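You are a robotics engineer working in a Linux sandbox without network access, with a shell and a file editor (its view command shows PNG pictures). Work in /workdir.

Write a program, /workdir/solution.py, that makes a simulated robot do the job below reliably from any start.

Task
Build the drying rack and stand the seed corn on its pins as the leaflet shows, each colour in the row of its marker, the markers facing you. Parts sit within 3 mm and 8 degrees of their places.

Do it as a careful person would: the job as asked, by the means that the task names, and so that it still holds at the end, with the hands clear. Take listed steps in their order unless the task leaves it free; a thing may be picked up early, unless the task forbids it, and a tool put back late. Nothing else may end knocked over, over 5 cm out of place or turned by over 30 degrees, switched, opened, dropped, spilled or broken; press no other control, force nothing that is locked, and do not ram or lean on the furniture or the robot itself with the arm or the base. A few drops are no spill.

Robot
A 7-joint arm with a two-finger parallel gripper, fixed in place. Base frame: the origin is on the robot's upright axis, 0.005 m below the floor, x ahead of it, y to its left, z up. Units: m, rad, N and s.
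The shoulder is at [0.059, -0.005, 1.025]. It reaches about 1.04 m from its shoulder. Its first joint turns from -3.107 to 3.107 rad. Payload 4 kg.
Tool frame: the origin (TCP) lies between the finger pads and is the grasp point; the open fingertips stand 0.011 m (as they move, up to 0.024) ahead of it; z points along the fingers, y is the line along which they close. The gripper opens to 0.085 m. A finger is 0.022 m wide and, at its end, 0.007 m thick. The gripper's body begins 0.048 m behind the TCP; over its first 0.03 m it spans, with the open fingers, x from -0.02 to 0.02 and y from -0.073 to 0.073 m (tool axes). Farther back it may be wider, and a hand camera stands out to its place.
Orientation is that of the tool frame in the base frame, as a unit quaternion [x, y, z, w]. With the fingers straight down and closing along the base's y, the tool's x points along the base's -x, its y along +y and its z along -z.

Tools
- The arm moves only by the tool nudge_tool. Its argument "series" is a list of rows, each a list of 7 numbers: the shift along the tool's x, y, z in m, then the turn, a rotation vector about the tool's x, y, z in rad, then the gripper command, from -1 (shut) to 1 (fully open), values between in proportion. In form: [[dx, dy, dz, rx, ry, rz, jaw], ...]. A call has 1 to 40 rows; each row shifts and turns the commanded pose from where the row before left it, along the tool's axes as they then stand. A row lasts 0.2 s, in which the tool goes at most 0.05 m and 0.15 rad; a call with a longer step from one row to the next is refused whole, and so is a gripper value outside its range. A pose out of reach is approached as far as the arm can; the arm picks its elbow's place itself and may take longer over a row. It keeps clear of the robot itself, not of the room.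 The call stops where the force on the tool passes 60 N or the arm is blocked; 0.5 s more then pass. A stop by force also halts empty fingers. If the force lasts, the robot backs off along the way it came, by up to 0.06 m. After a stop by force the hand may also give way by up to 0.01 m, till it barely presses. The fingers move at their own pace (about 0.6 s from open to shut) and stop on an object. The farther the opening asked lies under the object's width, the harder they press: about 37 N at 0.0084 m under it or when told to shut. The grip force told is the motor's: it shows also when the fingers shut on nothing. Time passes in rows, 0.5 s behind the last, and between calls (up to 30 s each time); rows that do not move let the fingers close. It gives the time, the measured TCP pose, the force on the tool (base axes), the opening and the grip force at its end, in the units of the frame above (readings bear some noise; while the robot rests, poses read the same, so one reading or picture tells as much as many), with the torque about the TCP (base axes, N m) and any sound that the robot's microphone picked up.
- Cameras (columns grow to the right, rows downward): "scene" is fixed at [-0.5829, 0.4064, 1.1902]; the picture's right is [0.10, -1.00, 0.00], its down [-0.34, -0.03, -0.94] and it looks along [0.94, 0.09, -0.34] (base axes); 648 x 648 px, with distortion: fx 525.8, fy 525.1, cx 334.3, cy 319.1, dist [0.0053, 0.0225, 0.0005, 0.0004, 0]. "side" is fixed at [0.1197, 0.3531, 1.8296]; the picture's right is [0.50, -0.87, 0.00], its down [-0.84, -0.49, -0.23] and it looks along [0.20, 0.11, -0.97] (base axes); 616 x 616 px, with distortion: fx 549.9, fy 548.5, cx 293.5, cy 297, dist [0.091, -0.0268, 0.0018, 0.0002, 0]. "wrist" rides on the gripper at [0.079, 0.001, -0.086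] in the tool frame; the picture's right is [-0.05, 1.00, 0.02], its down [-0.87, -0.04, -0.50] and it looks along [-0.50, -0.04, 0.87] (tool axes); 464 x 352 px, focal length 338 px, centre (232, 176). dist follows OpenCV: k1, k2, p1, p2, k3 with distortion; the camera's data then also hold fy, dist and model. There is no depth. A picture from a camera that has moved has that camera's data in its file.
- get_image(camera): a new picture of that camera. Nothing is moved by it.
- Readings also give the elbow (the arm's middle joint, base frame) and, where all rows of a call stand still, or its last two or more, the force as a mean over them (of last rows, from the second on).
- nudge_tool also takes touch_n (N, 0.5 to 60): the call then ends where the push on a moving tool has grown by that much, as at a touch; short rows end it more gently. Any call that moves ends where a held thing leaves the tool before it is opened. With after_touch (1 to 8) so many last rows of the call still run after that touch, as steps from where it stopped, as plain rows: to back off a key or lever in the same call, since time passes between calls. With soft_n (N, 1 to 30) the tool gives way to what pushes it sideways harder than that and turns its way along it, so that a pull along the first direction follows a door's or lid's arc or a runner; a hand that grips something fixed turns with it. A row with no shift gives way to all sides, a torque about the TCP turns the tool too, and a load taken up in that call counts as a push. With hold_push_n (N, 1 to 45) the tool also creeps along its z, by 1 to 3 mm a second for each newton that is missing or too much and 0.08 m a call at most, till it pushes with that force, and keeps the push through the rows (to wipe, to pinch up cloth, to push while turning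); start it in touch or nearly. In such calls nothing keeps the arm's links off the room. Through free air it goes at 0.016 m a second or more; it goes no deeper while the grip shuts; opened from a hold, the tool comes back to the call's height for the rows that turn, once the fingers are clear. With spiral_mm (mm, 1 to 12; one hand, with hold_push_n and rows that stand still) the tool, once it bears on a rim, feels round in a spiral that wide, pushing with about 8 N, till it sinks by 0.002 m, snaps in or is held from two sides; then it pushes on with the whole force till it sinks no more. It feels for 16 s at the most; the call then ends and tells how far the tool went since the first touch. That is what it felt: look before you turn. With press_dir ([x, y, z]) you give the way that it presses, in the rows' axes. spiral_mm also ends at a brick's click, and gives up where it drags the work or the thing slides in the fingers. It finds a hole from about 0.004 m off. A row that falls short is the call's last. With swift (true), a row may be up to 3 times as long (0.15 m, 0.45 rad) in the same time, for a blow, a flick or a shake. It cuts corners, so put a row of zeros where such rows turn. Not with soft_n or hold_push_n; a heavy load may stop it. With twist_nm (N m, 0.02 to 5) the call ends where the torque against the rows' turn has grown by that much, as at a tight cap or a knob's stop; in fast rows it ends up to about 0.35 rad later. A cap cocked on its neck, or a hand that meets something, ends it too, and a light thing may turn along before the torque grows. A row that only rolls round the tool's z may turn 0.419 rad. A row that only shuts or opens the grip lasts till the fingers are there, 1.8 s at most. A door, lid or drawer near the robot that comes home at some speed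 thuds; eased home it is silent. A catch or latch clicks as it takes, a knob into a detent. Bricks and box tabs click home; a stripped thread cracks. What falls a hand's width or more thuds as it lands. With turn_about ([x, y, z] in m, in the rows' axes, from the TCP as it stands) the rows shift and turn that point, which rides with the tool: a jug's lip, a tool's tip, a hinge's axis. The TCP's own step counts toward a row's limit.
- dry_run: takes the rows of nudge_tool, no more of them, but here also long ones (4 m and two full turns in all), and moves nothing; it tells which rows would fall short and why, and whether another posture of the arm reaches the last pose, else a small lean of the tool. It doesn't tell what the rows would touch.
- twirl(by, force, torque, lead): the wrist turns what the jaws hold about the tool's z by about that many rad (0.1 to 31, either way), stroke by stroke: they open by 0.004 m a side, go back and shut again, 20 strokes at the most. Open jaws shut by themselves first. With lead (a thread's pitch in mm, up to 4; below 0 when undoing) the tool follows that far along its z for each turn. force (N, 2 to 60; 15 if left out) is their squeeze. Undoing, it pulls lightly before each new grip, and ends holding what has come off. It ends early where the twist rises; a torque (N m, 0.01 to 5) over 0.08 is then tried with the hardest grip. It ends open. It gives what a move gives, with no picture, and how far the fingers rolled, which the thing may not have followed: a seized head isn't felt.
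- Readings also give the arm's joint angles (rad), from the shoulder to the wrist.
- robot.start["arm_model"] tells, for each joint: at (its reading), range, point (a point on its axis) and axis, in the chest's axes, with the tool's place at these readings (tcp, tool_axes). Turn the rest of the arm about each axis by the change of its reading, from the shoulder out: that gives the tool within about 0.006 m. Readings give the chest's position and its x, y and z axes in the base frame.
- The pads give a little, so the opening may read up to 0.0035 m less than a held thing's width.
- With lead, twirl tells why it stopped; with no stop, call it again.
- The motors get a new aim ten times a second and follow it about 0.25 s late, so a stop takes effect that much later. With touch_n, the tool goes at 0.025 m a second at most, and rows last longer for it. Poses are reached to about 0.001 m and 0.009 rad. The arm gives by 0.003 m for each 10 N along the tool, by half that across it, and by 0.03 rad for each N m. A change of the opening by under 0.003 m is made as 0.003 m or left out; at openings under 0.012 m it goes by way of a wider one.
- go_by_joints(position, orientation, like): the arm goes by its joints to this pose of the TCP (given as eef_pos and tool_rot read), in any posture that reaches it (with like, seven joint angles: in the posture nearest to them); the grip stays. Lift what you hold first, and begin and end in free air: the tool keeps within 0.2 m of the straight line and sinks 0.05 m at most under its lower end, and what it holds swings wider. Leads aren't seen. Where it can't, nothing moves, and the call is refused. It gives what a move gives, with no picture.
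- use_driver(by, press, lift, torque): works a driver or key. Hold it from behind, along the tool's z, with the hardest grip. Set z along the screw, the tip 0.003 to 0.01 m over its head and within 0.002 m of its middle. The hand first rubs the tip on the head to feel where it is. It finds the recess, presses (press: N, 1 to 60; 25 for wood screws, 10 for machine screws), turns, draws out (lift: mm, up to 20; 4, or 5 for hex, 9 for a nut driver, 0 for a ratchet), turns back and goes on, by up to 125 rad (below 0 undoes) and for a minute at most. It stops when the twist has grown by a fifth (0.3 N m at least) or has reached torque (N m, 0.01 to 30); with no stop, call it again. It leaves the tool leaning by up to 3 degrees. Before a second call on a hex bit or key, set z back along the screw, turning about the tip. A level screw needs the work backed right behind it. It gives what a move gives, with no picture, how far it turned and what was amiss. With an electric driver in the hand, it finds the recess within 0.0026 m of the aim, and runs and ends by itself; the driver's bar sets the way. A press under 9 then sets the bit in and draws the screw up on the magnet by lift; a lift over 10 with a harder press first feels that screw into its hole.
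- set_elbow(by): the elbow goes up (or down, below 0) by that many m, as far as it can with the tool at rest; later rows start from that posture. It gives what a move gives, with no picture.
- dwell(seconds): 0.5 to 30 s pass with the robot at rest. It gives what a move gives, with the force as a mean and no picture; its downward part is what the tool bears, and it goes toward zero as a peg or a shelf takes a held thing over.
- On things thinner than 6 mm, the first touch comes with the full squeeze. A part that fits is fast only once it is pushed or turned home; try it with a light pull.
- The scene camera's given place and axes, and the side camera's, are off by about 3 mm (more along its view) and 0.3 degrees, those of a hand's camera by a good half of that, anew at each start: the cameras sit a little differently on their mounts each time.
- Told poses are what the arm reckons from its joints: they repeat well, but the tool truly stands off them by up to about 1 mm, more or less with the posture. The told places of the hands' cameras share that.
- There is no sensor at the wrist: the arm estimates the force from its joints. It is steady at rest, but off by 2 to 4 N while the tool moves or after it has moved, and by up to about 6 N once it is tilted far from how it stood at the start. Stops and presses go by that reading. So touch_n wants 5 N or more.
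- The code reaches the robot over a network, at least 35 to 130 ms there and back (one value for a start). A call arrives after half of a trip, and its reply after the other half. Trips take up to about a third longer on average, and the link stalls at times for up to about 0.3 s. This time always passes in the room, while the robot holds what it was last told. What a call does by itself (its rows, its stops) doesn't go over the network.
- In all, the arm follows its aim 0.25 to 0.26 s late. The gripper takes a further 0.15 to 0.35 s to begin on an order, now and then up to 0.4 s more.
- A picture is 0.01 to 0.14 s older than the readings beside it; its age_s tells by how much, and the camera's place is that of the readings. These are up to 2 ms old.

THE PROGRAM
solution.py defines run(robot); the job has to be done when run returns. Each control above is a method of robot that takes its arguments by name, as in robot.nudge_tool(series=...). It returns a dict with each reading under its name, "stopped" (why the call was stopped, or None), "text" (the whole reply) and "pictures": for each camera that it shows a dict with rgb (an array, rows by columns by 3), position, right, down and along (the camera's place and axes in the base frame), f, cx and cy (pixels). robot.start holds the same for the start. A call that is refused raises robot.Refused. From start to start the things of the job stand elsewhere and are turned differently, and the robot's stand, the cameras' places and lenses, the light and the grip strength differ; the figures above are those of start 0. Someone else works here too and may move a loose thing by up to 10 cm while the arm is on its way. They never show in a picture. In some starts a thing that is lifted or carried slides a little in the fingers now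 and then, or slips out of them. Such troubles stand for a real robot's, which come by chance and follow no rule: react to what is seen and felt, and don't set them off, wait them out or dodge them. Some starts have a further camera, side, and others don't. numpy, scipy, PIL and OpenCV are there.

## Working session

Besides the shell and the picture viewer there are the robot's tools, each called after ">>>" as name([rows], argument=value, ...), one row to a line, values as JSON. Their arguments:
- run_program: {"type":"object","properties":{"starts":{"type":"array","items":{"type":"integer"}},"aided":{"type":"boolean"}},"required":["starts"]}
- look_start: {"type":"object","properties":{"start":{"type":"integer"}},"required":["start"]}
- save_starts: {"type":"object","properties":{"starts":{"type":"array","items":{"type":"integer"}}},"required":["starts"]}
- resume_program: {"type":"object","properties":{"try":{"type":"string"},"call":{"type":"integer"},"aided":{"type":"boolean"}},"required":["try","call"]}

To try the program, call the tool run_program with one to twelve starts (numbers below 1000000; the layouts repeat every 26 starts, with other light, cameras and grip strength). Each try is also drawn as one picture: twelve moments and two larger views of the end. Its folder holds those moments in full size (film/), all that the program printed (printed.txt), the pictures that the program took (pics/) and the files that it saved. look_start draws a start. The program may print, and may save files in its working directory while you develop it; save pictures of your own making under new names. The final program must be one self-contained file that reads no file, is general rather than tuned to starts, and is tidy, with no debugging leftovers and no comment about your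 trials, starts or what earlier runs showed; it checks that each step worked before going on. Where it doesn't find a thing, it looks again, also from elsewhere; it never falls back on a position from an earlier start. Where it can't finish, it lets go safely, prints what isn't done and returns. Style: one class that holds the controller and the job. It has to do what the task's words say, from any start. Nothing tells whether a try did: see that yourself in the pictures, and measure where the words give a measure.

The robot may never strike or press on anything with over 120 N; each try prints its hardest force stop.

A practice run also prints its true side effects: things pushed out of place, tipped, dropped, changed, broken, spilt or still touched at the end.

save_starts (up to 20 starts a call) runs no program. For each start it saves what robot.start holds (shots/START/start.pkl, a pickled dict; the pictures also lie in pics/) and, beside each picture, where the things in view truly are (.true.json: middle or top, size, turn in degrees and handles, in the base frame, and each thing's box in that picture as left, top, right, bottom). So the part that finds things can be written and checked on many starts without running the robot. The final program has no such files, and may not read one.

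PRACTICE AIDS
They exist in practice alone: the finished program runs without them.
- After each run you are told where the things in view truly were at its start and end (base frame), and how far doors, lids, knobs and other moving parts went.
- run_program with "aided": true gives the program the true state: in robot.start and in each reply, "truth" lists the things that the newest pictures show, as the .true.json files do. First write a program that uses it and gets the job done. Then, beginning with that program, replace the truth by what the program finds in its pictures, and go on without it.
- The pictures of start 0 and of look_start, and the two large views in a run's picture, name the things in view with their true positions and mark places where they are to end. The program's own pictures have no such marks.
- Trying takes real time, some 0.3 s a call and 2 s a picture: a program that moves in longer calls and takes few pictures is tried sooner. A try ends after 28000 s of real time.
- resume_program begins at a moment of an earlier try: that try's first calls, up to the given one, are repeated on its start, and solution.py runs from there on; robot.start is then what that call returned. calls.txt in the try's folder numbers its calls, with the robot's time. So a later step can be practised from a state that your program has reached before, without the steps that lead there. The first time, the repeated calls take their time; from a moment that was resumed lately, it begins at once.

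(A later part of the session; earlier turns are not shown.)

```bash
cd /workdir && cat src/20_shapes.py src/30_fit.py
```

```text
    # ------------------------------------------------------------------ shapes

    def set_scale(self, scale):
        """Makes the parts' shapes: sharp edges, turned bodies, solid boxes and surface points."""
        self.scale, self.mm = scale, scale * MM
        (bx, by), (sx, sy), (rx, ry), (px, py) = BASE_HALF, SLOT_HALF, RAIL_HALF, PLATE_HALF
        length, thick = SIDE_HALF

        base_edges = prism(rectangle(0, BASE_HALF, 0), BASE_TOP * Z)
        for x in (-SLOT_X, SLOT_X):
            base_edges += prism(rectangle(x, SLOT_HALF, SLOT_FLOOR), (BASE_TOP - SLOT_FLOOR) * Z)
        strips = ((-bx, -SLOT_X - sx), (-SLOT_X + sx, SLOT_X - sx), (SLOT_X + sx, bx))
        base_boxes = [((a, -by, 0), (b, by, BASE_TOP)) for a, b in strips]
        base_boxes += [((-bx, a, 0), (bx, b, BASE_TOP)) for a, b in ((-by, -sy), (sy, by))]
        base_boxes += [((-bx, -by, 0), (bx, by, SLOT_FLOOR))]

        columns = []
        for start, end, top, notch in zip(STEP_ENDS, STEP_ENDS[1:], STEP_TOPS, NOTCH_X):
            a, b = notch - NOTCH_HALF, notch + NOTCH_HALF
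            columns += [(start, a, top), (a, b, top - NOTCH_DEPTH), (b, end, top)]
        profile = [(-length, 0)] + [(x, top) for a, b, top in columns for x in (a, b)] + [(length, 0)]
        side_edges = prism([(x, -thick, z) for x, z in profile], 2 * thick * Y)
        side_boxes = [((a, -thick, 0), (b, thick, top)) for a, b, top in columns]

        ends = (-rx, -SLOT_X - LAP_HALF, -SLOT_X + LAP_HALF, SLOT_X - LAP_HALF, SLOT_X + LAP_HALF, rx)
        pieces = list(zip(ends, ends[1:], (0, LAP_DEPTH, 0, LAP_DEPTH, 0)))
        profile = [(-rx, RAIL_TOP)] + [(x, z) for a, b, z in pieces for x in (a, b)] + [(rx, RAIL_TOP)]
        rail_edges = prism([(x, -ry, z) for x, z in profile], 2 * ry * Y)
        rail_boxes = [((a, -ry, z), (b, ry, RAIL_TOP)) for a, b, z in pieces]
        pins = [(x, ((RAIL_TOP, PIN_RADIUS), (PIN_TOP - 3, PIN_RADIUS), (PIN_TOP, 0.6))) for x in PIN_X]

        plate_edges = prism(rectangle(0, PLATE_HALF, STEM_TOP), (PLATE_TOP - STEM_TOP) * Z)
        plate_boxes = [((-px, -py, STEM_TOP), (px, py, PLATE_TOP))]
        stem = [(0, ((0, STEM_RADIUS), (STEM_TOP, STEM_RADIUS)))]

        wide, high = SHEET
        sheet = ring(self.on_sheet([(0, 0), (wide, 0), SHEET, (0, high)])) + ring(self.on_sheet(PLAN_VIEW))
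        margin = self.on_sheet(list(product((12, wide - 12), (15, 150, 285))) + [(140, 15), (280, 15), (300, 285)])
        stand = [((x, y - 8, 0), (-x, 190, z)) for x, y, z in self.on_sheet([(0, v) for v in range(20, 301, 20)])]

        self.shapes = {
            "base": self.shape(base_edges, base_boxes, [], rectangle(0, (100, 70), BASE_TOP)),
            "side": self.shape(side_edges, side_boxes, [], [(x, 0, z - 12) for x, z in zip(NOTCH_X, STEP_TOPS)]),
            "rail": self.shape(rail_edges, rail_boxes, pins, [(x, 0, RAIL_TOP) for x in (-145, -60, 0, 60, 145)]),
            "marker": self.shape(plate_edges, plate_boxes, stem, [(0, 0, 12), *product((-15, 0, 15), [0], (33, 46))]),
            "ear": self.shape([], [], [(0, EAR_PROFILE)],
                              rectangle(0, (7, 7), 16) + rectangle(0, (7, 7), 48) + [(0, 0, 32), (0, 0, 72)]),
            "leaflet": self.shape(sheet, stand, [], margin, MM)}

    def shape(self, edges, boxes, turned, core, size=None):
        size = size or self.mm
        circle = np.array([heading(a) for a in np.arange(0, 360, 15) * DEG])
        bodies = [np.array([(x, 0, z) + r * circle for z, r in profile]) * size for x, profile in turned]
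        edges, boxes = np.reshape(edges, (-1, 2, 3)) * size, np.reshape(boxes, (-1, 2, 3)) * size
        ribs = [np.stack([body[:-1, ::2], body[1:, ::2]], 2).reshape(-1, 2, 3) for body in bodies]
        lines = np.concatenate([edges] + ribs)
        skin = np.vstack([*lines, spread(lines, lengths(lines) / (7 * MM))[0]])
        skin = skin[np.unique(np.round(skin / (4 * MM)), axis=0, return_index=True)[1]]
        hulls = np.reshape([(body.min((0, 1)), body.max((0, 1))) for body in bodies], (-1, 2, 3))
        solids = np.concatenate([boxes, hulls])
        middle = (solids.min((0, 1)) + solids.max((0, 1))) / 2
        return SimpleNamespace(edges=edges, boxes=boxes, bodies=bodies, solids=solids, skin=skin,
                               core=np.array(core) * size, middle=middle, radius=norm(skin - middle).max())

    @staticmethod
    def on_sheet(places):
        """Places on the leaflet's sheet in the leaflet's own frame, in mm."""
        across, up = np.transpose(places)
        return np.column_stack([across - SHEET[0] / 2, up * np.cos(SHEET_SLANT), 4 + up * np.sin(SHEET_SLANT)])

    @staticmethod
    def hand_boxes(opening):
        """Boxes round the fingers and their links, then the palm, body, plug, camera and wrist."""
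        tip, half = finger_tip(opening), opening / 2
        finger = np.array([((-0.011, half, tip - 0.038), (0.011, half + 0.0075, tip)),
                           ((-0.008, half, tip - 0.014), (0.008, half + 0.011, tip - 0.006)),
                           ((-0.008, half, tip - 0.040), (0.008, half + 0.015, tip - 0.014)),
                           ((-0.0195, half + 0.001, tip - 0.056), (0.0195, half + 0.019, tip - 0.036)),
                           ((-0.014, half, tip - 0.066), (0.014, half + 0.033, tip - 0.042)),
                           ((-0.020, min(half, 0.02), -0.080), (0.020, 0.055 + 0.43 * half, tip - 0.056))])
        other = finger.copy()
        other[:, :, 1] = -finger[:, ::-1, 1]
        rest = [((-0.020, -0.040, -0.080), (0.020, 0.040, -0.048)),
                ((-0.040, -0.052, -0.150), (0.040, 0.052, -0.080)),
                ((-0.057, -0.020, -0.125), (-0.030, 0.020, -0.079)),
                ((0.030, -0.018, -0.125), (0.102, 0.018, -0.078)),
                ((-0.048, -0.050, -0.360), (0.085, 0.050, -0.130))]
        return np.concatenate([finger, other, rest])

    @staticmethod
    def new_part(kind, place, colour="wood"):
        return SimpleNamespace(kind=kind, colour=colour, pose=place, seat=None)

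    @staticmethod
    def name(thing):
        return f"{thing.colour} {thing.kind}" if thing.colour in COLOURS else thing.kind

    def middle(self, part):
        return carry(part.pose, self.shapes[part.kind].middle)

    def skin(self, part):
        return carry(part.pose, self.shapes[part.kind].skin)

    def core(self, part):
        return carry(part.pose, self.shapes[part.kind].core)

    def resting(self, kind, rest):
        """The pose of a thing that rests on the plane z = 0 with its middle over the origin."""
        shape, axes = self.shapes[kind], turn(rest * DEG * X)
        return pose((*-(axes @ shape.middle)[:2], -(shape.skin @ axes[2]).min()), axes)

    def distance(self, part, points):
        """Signed distances of points from a part."""
        shape, own = self.shapes[part.kind], carry(inverse(part.pose), points)
        if part.kind != "ear":
            return box_distance(own, shape.solids)
        heights, radii = np.transpose(EAR_PROFILE) * self.mm
        out = np.stack([norm(own[..., :2]) - np.interp(own[..., 2], heights, radii),
                        abs(own[..., 2] - heights[-1] / 2) - heights[-1] / 2], -1)
        return norm(np.maximum(out, 0)) + np.minimum(out.max(-1), 0)

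    def neighbours(self, part, gap):
        reach = self.shapes[part.kind].radius + gap
        return [other for other in self.parts if other is not part
                and norm(self.middle(other) - self.middle(part)) < reach + self.shapes[other.kind].radius]

    # ------------------------------------------------------------------ pictures and fitting

    def make_view(self, picture, tool, opening):
        told = pose(picture["position"], np.column_stack([picture[k] for k in ("right", "down", "along")]))
        rgb = cv2.GaussianBlur(np.asarray(picture["rgb"], np.float32), (0, 0), 0.6)
        view = SimpleNamespace(rgb=rgb, told=told, tool=tool, opening=opening, f=picture["f"],
                               centre=np.array([picture["cx"], picture["cy"]]) - 0.5, maps={})
        view.free = np.ones(rgb.shape[:2], np.float32)
        for box in self.hand_boxes(opening)[:-5]:
            pixels = self.project(view, carry(tool, corners(box + [[-3 * MM], [3 * MM]])))
            cv2.fillConvexPoly(view.free, cv2.convexHull(pixels.round().astype(np.int32)), 0.0)
        return view

    def camera(self, view):
        return view.told @ self.camera_fix

    def project(self, view, points):
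        local = carry(inverse(self.camera(view)), points)
        return local[..., :2] / np.maximum(local[..., 2:], 0.01) * view.f + view.centre

    def on_plane(self, view, pixels, height):
        """Where the rays through pixels meet a level plane."""
        camera = self.camera(view)
        flat = (np.asarray(pixels, float) - view.centre) / view.f
        rays = flat @ camera[:3, :2].T + camera[:3, 2]
        return camera[:3, 3] + rays * (height - camera[2, 3]) / np.minimum(rays[..., 2:], -1e-3)

    def outline(self, part, view, others):
        """Points and directions on those edges of a part that the view can show."""
        shape, eye = self.shapes[part.kind], self.camera(view)[:3, 3]
        own_eye = carry(inverse(part.pose), eye)
        segments = [shape.edges]
        for body in shape.bodies:
            body = body.reshape(-1, 3)
            pixels = self.project(view, carry(part.pose, body)).astype(np.float32)
            segments.append(np.array(ring(body[cv2.convexHull(pixels, returnPoints=False)[:, 0]])))
        segments = np.concatenate(segments)
        pixels = np.minimum(lengths(self.project(view, carry(part.pose, segments))), 1500)
        points, along = spread(segments, np.minimum(pixels, np.sqrt(30 * pixels)) / 3)
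        keep = ~hidden(points, own_eye, shape.boxes) | (part.kind == "leaflet")
        points, along = carry(part.pose, points[keep]), along[keep] @ part.pose[:3, :3].T
        keep = self.in_the_open(points, eye, others)
        return points[keep], along[keep]

    def in_the_open(self, points, eye, parts):
        """Which points none of the parts hides from the eye."""
        seen = np.ones(len(points), bool)
        for part in parts:
            into = inverse(part.pose)
            seen &= ~hidden(carry(into, points + MM * Z), carry(into, eye), self.shapes[part.kind].solids)
        return seen

    def cross_cuts(self, view, points, along, reach, masked=True):
        """Short cuts through the picture across edge points: their pixels, and the pixels that
        each point moves along its cut for a metre of shift."""
        pixels = self.project(view, points)
        tangent = unit(self.project(view, points + 1e-4 * along) - pixels)
        normal = tangent[:, ::-1] * (1, -1)
        free = view.free if masked else np.ones_like(view.free)
        keep = sample(free, pixels[:, None] + np.array([-3, 0, 3])[:, None] * normal[:, None]).min(1) > 0.99
        points, pixels, tangent, normal = points[keep], pixels[keep], tangent[keep], normal[keep]
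        moved = self.project(view, points[:, None] + 1e-5 * np.eye(3)) - pixels[:, None]
        cuts = pixels[:, None] + np.arange(-reach, reach + 0.1, 0.5)[:, None] * normal[:, None]
        valid = ndimage.minimum_filter1d(sample(free, cuts), 7, axis=1) > 0.99
        return SimpleNamespace(points=points, cuts=cuts, tangent=tangent, normal=normal, pixels=pixels,
                               valid=valid, gain=(moved * normal[:, None]).sum(-1) / 1e-5)

    @staticmethod
    def edge_strength(view, cut, straight=True):
        """How much each place on the cuts looks like an edge, from 0 to 1."""
        strips = [np.sqrt(sample(view.rgb, cut.cuts + k * cut.tangent[:, None]) + 12) for k in (-1.5, 0, 1.5)]
        across = norm(np.gradient(sum(strips) / 3, 0.5, axis=1)) ** 2
        along = norm(strips[2] - strips[0]) ** 2 / 3 * straight
        return across / (across + along + 0.4 ** 2) * cut.valid

    def maps(self, view):
        """For each pixel, from 0 to 1: edges (as a doubled angle), how busy it is, and its tints."""
        if not view.maps:
            root = np.sqrt(view.rgb + 12)
            slope = (cv2.Sobel(root, -1, 1, 0) - 1j * cv2.Sobel(root, -1, 0, 1)) / 8
            power = (np.abs(slope) ** 2).sum(-1)
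            edges = ndimage.gaussian_filter((slope ** 2).sum(-1) / (power + 0.3 ** 2), 0.8)
            busy = cv2.GaussianBlur(power ** 2 / (power ** 2 + 0.25 ** 4), (0, 0), 1.0)
            red, green, blue = np.log((view.rgb + 8) / (self.white + 8)).astype(np.float32).transpose(2, 0, 1)
            hue, depth = np.arctan2(green - blue, red - green) / DEG, np.hypot(green - blue, red - green)
            white = soft(0.15 - depth, 0.04) * soft(green + 0.65, 0.15)
            view.maps = {"edges": edges, "busy": busy, "white": white, "wood": 1 - white,
                         "smooth": (power < 0.55 ** 2).astype(np.float32)}
            for colour, (own_hue, leeway, least_depth) in COLOURS.items():
                view.maps[colour] = soft(leeway - abs(wrap(hue - own_hue, 360)), 6) * soft(depth / least_depth - 1, 0.25)
        return view.maps

    @staticmethod
    def solve_edges(jacobian, strength, sigma, start=None, widest=3.0, offset=0.0):
        """The change of the unknowns that lays the edge points on the picture's edges.

        Each point is drawn softly to the peaks on its cut, through a narrowing window. Gives the
        change and each point's support."""
        half = strength.shape[1] // 2
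        left, mid, right = strength[:, :-2], strength[:, 1:-1], strength[:, 2:]
        peaks = mid * ((mid > left) & (mid >= right) & (left > 0) & (right > 0))
        places = (np.arange(1 - half, half) + (right - left) / np.maximum(4 * mid - 2 * left - 2 * right, 1e-9)) / 2
        best = np.argsort(-peaks, axis=1)[:, :5]
        peaks, places = np.take_along_axis(peaks, best, 1), np.take_along_axis(places, best, 1)
        places = np.where(peaks > 0, places, 0)
        change = np.zeros(len(sigma)) if start is None else start / sigma
        scaled = jacobian * sigma
        for window in [*np.geomspace(widest, 0.7, 6), 0.7, 0.7]:
            pull = peaks ** 2 * np.exp(-0.5 * ((places - (scaled @ change)[:, None]) / window) ** 2)
            total = pull.sum(1)
            weight = total / (total + 0.05)
            aim = (pull * places).sum(1) / np.maximum(total, 1e-12)
            normal = (scaled.T * weight) @ scaled + np.eye(len(sigma))
            change = np.linalg.solve(normal, (scaled.T * weight) @ aim - offset / sigma)
        return change * sigma, weight

    @staticmethod
    def search_edges(jacobian, strength, sigma):
        """A wide random search for the change of the unknowns that meets the most edges."""
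        random = np.random.default_rng(0)
        some = random.permutation(len(strength))[:350]
        jacobian, strength = jacobian[some] * sigma, ndimage.gaussian_filter1d(strength[some], 1.5, axis=1)
        strength[:, [0, -1]] = 0
        half, rows = strength.shape[1] // 2, np.arange(len(some))
        best = np.zeros((1, len(sigma)))
        for width in (1.2, 0.5, 0.25, 0.1):
            tries = best[random.integers(len(best), size=1500)] + width * random.normal(size=(1500, len(sigma)))
            tries = np.vstack([best, tries])
            places = np.clip(np.rint(2 * tries @ jacobian.T).astype(int) + half, 0, 2 * half)
            score = strength[rows, places].mean(1) - 0.003 * (tries ** 2).sum(1)
            best = tries[np.argsort(-score)[:20]]
        return best[0] * sigma

    def evidence(self, part, view, others, reach):
        """The cuts across a part's outline in a view, with their edge strengths."""
        points, along = self.outline(part, view, others)
        if len(points) < 4:
            return None
        cut = self.cross_cuts(view, points, along, reach)
        if len(cut.points) < 4:
            return None
        cut.strength = self.edge_strength(view, cut, straight=part.kind != "ear")
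        if part.colour in COLOURS:
            maps = self.maps(view)
            band = np.linspace(2, 3 + 2.5 * MM * np.median(norm(cut.gain)), 4)
            inside, outside = (cut.cuts + (way * band)[:, None, None, None] * cut.normal[:, None] for way in (-1, 1))
            tint_in, tint_out = sample(maps[part.colour], inside), sample(maps[part.colour], outside)
            if part.kind == "ear":
                kernels_beyond = (tint_out * sample(maps["busy"], outside)).mean(0)
                cut.strength *= (0.25 + 0.75 * tint_in.mean(0)) * (1 - 0.9 * kernels_beyond)
            else:
                cut.strength *= 0.15 + 0.85 * np.maximum(tint_in[0], tint_out[0])
        return cut

    def fit(self, group, views, shift, tilt, axes=np.eye(3), pivot=None):
        """Moves a group of parts as one till their edges lie on those in the views.

        shift (mm) and tilt (degrees) tell how far it may be off, along and about the given axes.
        Gives the share of the outline that the views bear out."""
        sigma = np.concatenate([np.broadcast_to(shift, 3) * MM, np.broadcast_to(tilt, 3) * DEG])
        pivot = self.middle(group[0]) if pivot is None else pivot
        levers = norm(np.cross((self.skin(group[0]) - pivot)[:, None], axes.T)).max(0)
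        zoom = max(view.f / norm(self.camera(view)[:3, 3] - pivot) for view in views)
        wide = int(np.clip(2.5 * zoom * np.hypot(sigma[:3].max(), (sigma[3:] * levers).max()), 5, 45))
        others = [self.neighbours(part, 0.08) for part in group]
        total, support = np.zeros(6), 0.0
        for stage, reach in enumerate((wide, 5, 4)):
            cuts = [self.evidence(part, view, near, reach) for part, near in zip(group, others) for view in views]
            cuts = [cut for cut in cuts if cut]
            if not cuts:
                return 0.0
            jacobian = np.vstack([np.hstack([c.gain @ axes, np.cross(c.points - pivot, c.gain) @ axes]) for c in cuts])
            strength = np.vstack([c.strength for c in cuts])
            start = self.search_edges(jacobian, strength, sigma) if stage == 0 else None
            change, weight = self.solve_edges(jacobian, strength, sigma, start, 1.5, total)
            total, support = total + change, weight.mean()
            move = pose(pivot + axes @ change[:3], turn(axes @ change[3:])) @ pose(-pivot)
            for part in group:
                part.pose = move @ part.pose
            pivot = carry(move, pivot)
        return support

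    def finger_evidence(self, view, reach):
        tip, segments = finger_tip(view.opening), []
        for side in (-1, 1):
            inner, outer = side * view.opening / 2, side * (view.opening / 2 + 0.0072)
            path = [(-0.0106, inner, tip - 0.03), (-0.0106, inner, tip), (0.0091, inner, tip),
                    (0.0091, outer, tip), (0.0091, outer, tip - 0.008)]
            segments += list(zip(path, path[1:]))
        segments = np.array([[0.9, 0.1], [0.1, 0.9]]) @ np.array(segments)
        cut = self.cross_cuts(view, *spread(carry(view.tool, segments), lengths(segments) / (2 * MM)), reach, masked=False)
        cut.strength = self.edge_strength(view, cut)
        return cut

    def calibrate(self, base, views):
        """Finds the base's pose, the kit's size and the camera's true seat on the hand together,
        from the edges of the base and of the fingers. Each view may stand a little off as well."""
        sigma = np.array([0.01] * 3 + [1e-5, 1e-5, 0.03, 0.02] + [0.003] * 3 + [0.004] * 3 + [0.0003] * 3 * len(views))
        for reach, widest in ((12, 6), (6, 2), (4, 1.2), (4, 1)):
            blocks, strengths = [], []
            for number, view in enumerate(views):
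                camera = self.camera(view)
                on_base = self.evidence(base, view, self.neighbours(base, 0.05), reach)
                for cut in filter(None, (on_base, self.finger_evidence(view, reach))):
                    block = np.zeros((len(cut.points), len(sigma)))
                    block[:, 7:10] = -cut.gain @ camera[:3, :3]
                    block[:, 10:13] = -np.cross(cut.points - camera[:3, 3], cut.gain) @ camera[:3, :3]
                    if cut is on_base:
                        arm = cut.points - base.pose[:3, 3]
                        block[:, :7] = np.column_stack([cut.gain, np.cross(arm, cut.gain), (arm * cut.gain).sum(1)])
                        block[:, 13 + 3 * number:16 + 3 * number] = cut.gain
                    blocks.append(block)
                    strengths.append(cut.strength)
            change, weight = self.solve_edges(np.vstack(blocks), np.vstack(strengths), sigma, widest=widest)
            base.pose = pose(base.pose[:3, 3] + change[:3], turn(change[3:6]) @ base.pose[:3, :3])
            self.set_scale(self.scale * (1 + change[6]))
            self.camera_fix = self.camera_fix @ pose(change[7:10], turn(change[10:13]))
        return weight.mean()
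```

```bash
cd /workdir && cat src/40_find.py src/50_scene.py
```

```text
    # ------------------------------------------------------------------ searching

    def chart(self, centre, half, cell):
        """A level grid round a point: columns to the robot's right, rows away from it."""
        axes = turn((bearing(centre - self.shoulder) - np.pi / 2) * Z)
        frame = pose((*centre[:2], 0), axes) @ pose((-half[0], -half[1], 0))
        return SimpleNamespace(frame=frame, cell=cell, size=tuple(int(2 * h / cell) for h in half), layers={})

    def flatten(self, view, image, chart, height):
        """An image of a view as it lies on a chart at some height."""
        local = inverse(self.camera(view)) @ shifted(chart.frame, height * Z)
        lens = np.array([[view.f, 0, view.centre[0]], [0, view.f, view.centre[1]], [0, 0, 1]])
        warp = lens @ local[:3, [0, 1, 3]] * (chart.cell, chart.cell, 1)
        return cv2.warpPerspective(image, warp, chart.size, flags=cv2.WARP_INVERSE_MAP | cv2.INTER_LINEAR)

    def layer(self, name, views, chart, height):
        """The views' mean of one of their maps on a level plane. What truly lies that high comes out sharp."""
        level = round(height / (2 * chart.cell))
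        if (name, level) not in chart.layers:
            total = 0
            for view in views:
                if name == "seen":
                    image = view.free
                elif name in ("cos", "sin"):
                    angle = 2 * bearing(chart.frame[:3, :3].T @ view.told[:3, 0]) - (name == "sin") * np.pi / 2
                    image = (self.maps(view)["edges"] * complex(np.exp(1j * angle))).real * view.free
                    image = cv2.GaussianBlur(image, (0, 0), 400 * chart.cell - 0.6)
                else:
                    image = view.free * np.prod([self.maps(view)[word] for word in name.split()], axis=0)
                total = total + self.flatten(view, image, chart, 2 * chart.cell * level)
            if name != "seen":
                total = total / (self.layer("seen", views, chart, height) + 0.4)
            chart.layers[name, level] = total
        return chart.layers[name, level]

    def sweep(self, part, views, chart, count):
        """Slides and turns a part, which rests over the origin, across a chart. Gives its likeliest poses."""
        shape = self.shapes[part.kind]
        above = SimpleNamespace(told=pose(50 * Z, FINGERS_DOWN), f=50 * 300.0, centre=np.zeros(2))
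        points, along = self.outline(part, above, [])
        points, along = points[abs(along[:, 2]) < 0.4], along[abs(along[:, 2]) < 0.4]
        core = self.core(part)
        filling = part.colour + " busy" * (part.kind == "ear")
        (columns, rows), step = chart.size, 2 * chart.cell / shape.radius

        def gather(terms, yaw):
            total = np.zeros((rows, columns), np.float32)
            for name, point, weight in terms:
                i, j = np.clip(np.rint((axes @ point)[:2] / chart.cell), 1 - np.array(chart.size), np.array(chart.size) - 1).astype(int)
                into = total[max(0, -j):rows - max(0, j), max(0, -i):columns - max(0, i)]
                field = self.layer(name, views, chart, point[2])
                cv2.scaleAdd(field[max(0, j):rows + min(0, j), max(0, i):columns + min(0, i)], weight, into, into)
            return total

        period = SYMMETRY[part.kind] * DEG if part.pose[2, 2] > 0.9 else 2 * np.pi
        best, best_yaw = np.zeros((2, rows, columns), np.float32)
        for yaw in np.arange(0, period, max(step, 15 * DEG * (part.kind == "ear"))):
            axes = turn(yaw * Z)
            normals = -np.exp(2j * (bearing(along.T) + yaw)) / len(points)
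            edges = gather([*zip(repeat("cos"), points, normals.real), *zip(repeat("sin"), points, normals.imag)], yaw)
            filled = gather(zip(repeat(filling), core, repeat(1 / len(core))), yaw)
            score = (edges + 0.3 * (part.kind in ("ear", "leaflet"))) * filled ** 2
            best_yaw[score > best] = yaw
            best = np.maximum(best, score)
        peaks = np.argwhere((best == cv2.dilate(best, np.ones((7, 7)))) & (best > 0.02))
        peaks = sorted(peaks, key=lambda peak: -best[tuple(peak)])[:count]
        return [(best[j, i], chart.frame @ pose((i * chart.cell, j * chart.cell, 0), turn(best_yaw[j, i] * Z)) @ part.pose)
                for j, i in peaks]

    def sight(self, part, view):
        """The share of a part that lies open to a view."""
        points, eye = self.skin(part)[::7], self.camera(view)[:3, 3]
        seen = sample(view.free, self.project(view, points)) > 0.99
        if seen.any():
            seen &= self.in_the_open(points, eye, self.neighbours(part, 0.1))
        return seen.mean()

    def refit(self, part, views, slack=3.0, level=False):
        """Fits a loose part, which may be off by some mm, to the views that show it best.
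        Gives how sure it is that the part is there, from 0 to 1."""
        shape = self.shapes[part.kind]
        sights = [self.sight(part, view) for view in views]
        views = [views[i] for i in np.argsort(sights)[::-1][:5] if sights[i] > 0.2]
        if not views:
            return 0.0
        half = np.ptp(shape.skin, axis=0) / 2
        tilt = np.minimum(slack * MM / np.sqrt(half @ half - half ** 2) / DEG, 8)
        if part.pose[2, 2] > 0.98:
            tilt[:2] = np.minimum(tilt[:2], 3 if part.kind == "rail" else 1.5)
        if part.kind == "ear":
            tilt[2] = 1e-3
        if level:
            spin = 1e-3 if part.kind == "ear" and part.pose[2, 2] > 0.98 else slack * MM / shape.radius / DEG
            support = self.fit([part], views, (slack, slack, 0.3), (0.1, 0.1, spin))
        else:
            support = self.fit([part], views, slack, tilt, part.pose[:3, :3])
        return support * np.sqrt(self.filled(part, views))

    def filled(self, part, views):
        """How far the inside of a part's outline has the part's colour."""
        core, shares = self.core(part), [0.5]
        for view in views:
            pixels = self.project(view, core)
            seen = (sample(view.free, pixels) > 0.99) & self.in_the_open(core, view.told[:3, 3], self.neighbours(part, 0.1))
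            shares += list(sample(self.maps(view)[part.colour], pixels)[seen])
        return np.mean(shares)

    def overlaps(self, part, leeway=4 * MM):
        return any(self.distance(other, self.skin(part)).min() < -leeway
                   or self.distance(other, self.core(part)).min() < 2 * MM
                   or self.distance(part, self.core(other)).min() < -leeway for other in self.neighbours(part, 0))

    def hunt(self, kind, colour, count, views, chart, grounds=(0, MAT_HEIGHT), least=SURE):
        """Searches views for so many more parts of a kind and colour, and adds those that it is sure of."""
        guesses = []
        for rest, ground in product(RESTS[kind], grounds):
            model = self.new_part(kind, shifted(self.resting(kind, rest), (self.table + ground) * Z), colour)
            places = (self.new_part(kind, place, colour) for _, place in self.sweep(model, views, chart, 40))
            guesses += [part for part in places if not self.overlaps(part, 12 * MM)][:3 + 3 * count]
        scores = [self.refit(part, views) * min(1, 0.5 + 0.25 * sum(self.sight(part, view) for view in views))
                  for part in guesses]
        found = []
        for index in np.argsort(scores)[::-1]:
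            if len(found) < count and scores[index] > least and not self.overlaps(guesses[index]):
                guesses[index].score = scores[index]
                found.append(guesses[index])
                self.parts.append(guesses[index])
        return found

    # ------------------------------------------------------------------ what is where

    def find_base(self):
        """Looks along an arc, first where the room's camera points, till it finds the base.
        The base then gives the table's height, the kit's size and the camera's seat."""
        scene = self.robot.start["pictures"]["scene"]
        eye, along = np.array(scene["position"]), np.array(scene["along"])
        middle = self.azimuth(eye + along * (TABLE_HEIGHTS.mean() - eye[2]) / along[2])
        for azimuth in middle + np.array([0, 0.9, -0.9, 1.8, -1.8]):
            spots = [np.append((self.shoulder + 0.55 * heading(azimuth + a))[:2], TABLE_HEIGHTS.mean())
                     for a in (-0.45, 0, 0.45)]
            views = [self.look_at(spot, 0.5) for spot in spots]
            self.balance_white(views)
            chart, guesses = self.chart(spots[1], (0.4, 0.3), 4 * MM), []
            for height in TABLE_HEIGHTS:
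                guesses += self.sweep(self.new_part("base", pose(height * Z)), views, chart, 1)
            if guesses and self.measure_base(max(guesses, key=lambda guess: guess[0])[1], views):
                return
        raise RuntimeError("the rack's base was not found")

    def balance_white(self, views):
        """Takes the brightest things in the views, the mats and the leaflet, for white."""
        pixels = np.vstack([view.rgb[view.free > 0][::17] for view in views])
        low, high = np.percentile(pixels.min(1), (85, 97))
        self.white = np.median(pixels[(pixels.min(1) >= low) & (pixels.min(1) <= high)], axis=0)

    def measure_base(self, place, views):
        base, scale = self.new_part("base", place), self.scale
        if self.calibrate(base, views) > 0.7:
            self.table, middle = base.pose[2, 3], self.middle(base)
            views = views + [self.look_at(middle, 0.4)]
            for height, roll in ((0.22, -2.2), (0.16, -0.8), (0.22, 0.8), (0.16, 2.2)):
                self.travel(pose(middle + height * Z, tool_axes(self.azimuth(middle) + roll)))
                views.append(self.look())
            self.fit([base], views[-5:], (8, 8, 1), (0.01, 0.01, 2))
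            if self.calibrate(base, views[-5:]) > 0.7:
                self.base, self.table, self.parts = base, base.pose[2, 3], [base]
                return True
        self.camera_fix = np.eye(4)
        self.set_scale(scale)
        return False

    def scan(self, offset=0.0):
        """Views of the whole work area, from two arcs."""
        middle = self.azimuth(self.middle(self.base)) + offset
        angles = np.linspace(-0.9, 0.9, 7)
        places = [(0.56, a) for a in angles] + [(0.76, a) for a in angles[::-1]]
        return [self.look_at(np.append((self.shoulder + reach * heading(middle + a))[:2], self.table), 0.45)
                for reach, a in places]

    def survey(self):
        """Finds the leaflet, the loose parts and the mats."""
        middle = self.middle(self.base)
        away = heading(self.azimuth(middle))
        views = self.scan()
        self.balance_white(views)
        behind = middle + 0.32 * away + 0.1 * Z
        for asides in ((0.08, -0.08), (-0.3, 0.3)):
            slanted = [self.look_at(behind, 0.45, 0.75, aside) for aside in asides]
            found = self.hunt("leaflet", "white", 1, views + slanted, self.chart(behind, (0.7, 0.35), 5 * MM), [0], 0.7)
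            if found:
                self.leaflet = found[0]
                break
        else:
            raise RuntimeError("the leaflet was not found")
        self.complete(views, middle, WORK_AREA, 0.65)
        if self.missing():
            self.complete(views + self.scan(0.15), middle, WORK_AREA)
        self.map_floor(views)

    def missing(self):
        counts = [(kind, colour, count - sum((p.kind, p.colour) == (kind, colour) for p in self.parts))
                  for kind, colour, count in KIT]
        return [entry for entry in counts if entry[2]]

    def complete(self, views, centre, half, least=SURE):
        """Searches views for the parts that are missing, on the table, the mats and the base."""
        chart = self.chart(centre, half, 2 * MM)
        grounds = (0, MAT_HEIGHT) + (BASE_TOP * self.mm,) * bool(self.seats)
        for kind, colour, count in self.missing():
            self.hunt(kind, colour, count, views, chart, grounds, least)

    def inspect(self, target):
        """Looks at a place from two sides and brings the loose parts there up to date.
        What is no longer where it was is searched for, in ever wider circles."""
        views = [self.look_at(target, 0.3, aside=aside) for aside in (0.06, -0.06)]
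        before, gone = self.missing(), []
        for part in self.loose():
            if sum(self.sight(part, view) for view in views) > 0.9 or norm(self.middle(part) - target) < 0.03:
                if self.refit(part, views) < SURE:
                    gone.append(part)
        if not gone:
            return views
        self.parts = [part for part in self.parts if not any(part is other for other in gone)]
        centre = np.append(self.middle(gone[0])[:2], self.table)
        away = heading(self.azimuth(centre))
        wider = views + [self.look_at(centre + out * away, 0.42, aside=aside)
                         for out, aside in ((-0.04, -0.1), (0.08, 0), (-0.04, 0.1))]
        self.complete(wider, centre, (0.32, 0.32), 0.62)
        if any(entry not in before for entry in self.missing()):
            self.complete(wider + self.scan(), self.middle(self.base), WORK_AREA)
        return views

    def loose(self):
        return [part for part in self.parts if part.kind not in ("base", "leaflet") and not part.seat]

    def rack(self):
        return [self.base] + [part for part in self.parts if part.seat]

    def track_rack(self, views, slack=2.0):
        """Follows the rack, which stands loose on the table, in new views. False if it isn't there."""
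        before = [part.pose for part in self.rack()]
        if self.fit(self.rack(), views, (slack, slack, 0.3), (0.01, 0.01, slack / 3)) > SURE:
            return True
        for part, place in zip(self.rack(), before):
            part.pose = place
        return False

    def find_rack(self):
        """Looks at the rack from above, and searches for it if it has been moved."""
        middle = self.middle(self.base)
        views = [self.look_at(middle, 0.42, aside=aside) for aside in (-0.07, 0.07)]
        if self.track_rack(views, 4):
            return views
        views += [self.look_at(middle + out * heading(self.azimuth(middle)), 0.5) for out in (-0.06, 0.08)]
        model = self.new_part("base", pose(self.table * Z))
        for _, place in self.sweep(model, views, self.chart(middle, (0.35, 0.35), 3 * MM), 4):
            if place[:3, 0] @ self.base.pose[:3, 0] < 0:
                place = place @ HALF_TURN
            move = place @ inverse(self.base.pose)
            for part in self.rack():
                part.pose = move @ part.pose
            if self.track_rack(views, 4):
                return views
            for part in self.rack():
                part.pose = inverse(move) @ part.pose
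        raise RuntimeError("the rack was not found again")

    def cells(self, points):
        """The places of points on the floor's chart, as (column, row)."""
        return carry(inverse(self.floor.frame), points)[..., :2] / self.floor.cell

    def footprint(self, clouds):
        """The cells of the floor's chart that lie under some clouds of points."""
        mask = np.zeros(self.floor.size[::-1], np.uint8)
        for points in clouds:
            cv2.fillConvexPoly(mask, cv2.convexHull(self.cells(points).round().astype(np.int32)), 1)
        return mask

    def gaps(self, mask):
        """Each cell's signed distance from the marked cells."""
        return ((ndimage.distance_transform_edt(mask == 0) - ndimage.distance_transform_edt(mask))
                * self.floor.cell).astype(np.float32)

    def map_floor(self, views):
        """Charts the mats, and the part of the table that is known to be there: that between the things."""
        floor = self.floor = self.chart(self.middle(self.base), WORK_AREA, 2 * MM)
        rows, columns = np.indices(floor.size[::-1]) * floor.cell
        floor.places = carry(floor.frame, np.stack([columns, rows, np.full_like(rows, self.table)], -1))
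        things = [self.skin(part) for part in self.parts]
        outside = self.gaps(self.footprint([np.vstack(things)]))
        white = self.layer("white", views, floor, self.table + MAT_HEIGHT) > 0.45
        white &= (outside < 0.09) & (self.gaps(self.footprint(map(self.skin, (self.base, self.leaflet)))) > 5 * MM)
        white = ndimage.binary_opening(white, iterations=2)
        bridges = self.gaps(self.footprint(self.skin(part) for part in self.parts if part.kind == "rail")) < 0.01
        labels, count = ndimage.label(white | bridges)
        patches = [patch for patch in (white & (labels == n + 1) for n in range(count)) if patch.sum() > 300]
        floor.mats = self.footprint(floor.places[patch] for patch in patches)
        floor.table = self.footprint([np.vstack(things + [floor.places[p] for p in patches if outside[p].mean() < 0.01])])
        floor.heights = (MAT_HEIGHT * (self.gaps(floor.mats) < 3 * MM)).astype(np.float32)
        floor.places[..., 2] += floor.heights
        floor.bare = np.zeros(floor.size[::-1], bool)
        for view in views:
            self.note_bare_ground(view)

    def note_bare_ground(self, view):
        """Marks the cells in which a view shows no sharp edge: no peg, holder, cable or rim."""
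        smooth = cv2.erode(self.maps(view)["smooth"] * view.free, np.ones((7, 7)))
        self.floor.bare |= self.flatten(view, smooth, self.floor, self.table + MAT_HEIGHT) > 0.99

    def read_colours(self, groups, view):
        """Which of three groups of ears on the leaflet is which colour, and by how much that reading leads."""
        shifts, patch = np.array(list(product(range(-6, 7, 2), (-3, 0, 3)))), list(product((-1, 1), range(-4, 5, 2)))
        places = np.array(groups)[:, :, None] + patch + shifts[:, None, None, None]
        pixels = self.project(view, carry(self.leaflet.pose, self.on_sheet(places.reshape(-1, 2)) * MM))
        if sample(view.free, pixels).min() < 0.9:
            return None, 0.0
        tints = -np.diff(np.log(sample(view.rgb, pixels) + 8)).reshape(len(shifts), 3, -1, 2).mean(2)
        tints -= tints.mean(1, keepdims=True)
        scores = {order: (tints * [heading(COLOURS[colour][0] * DEG)[:2] for colour in order]).sum((1, 2)).max()
                  for order in permutations(COLOURS)}
        best, second = sorted(scores, key=scores.get, reverse=True)[:2]
        return best, scores[best] - scores[second]

    def read_leaflet(self):
        """The colours of the rows from front to back, and the order in which their ears go on."""
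        centre = carry(self.leaflet.pose, self.on_sheet([(SHEET[0] * 0.6, SHEET[1] * 0.35)])[0] * MM)
        readings = []
        for aside in (0, -0.05, 0.05, -0.02):
            view = self.look_at(centre, 0.38, 0.75, aside)
            self.fit([self.leaflet], [view], 2, 0.3)
            (rows, lead), (steps, other_lead) = (self.read_colours(s, view) for s in (PICTURED_ROWS, STEP_ICONS))
            if rows and steps and (min(lead, other_lead) > 0.1 or (rows, steps) in readings):
                return rows, steps
            readings.append((rows, steps))
        raise RuntimeError("the leaflet's colours could not be read")
```

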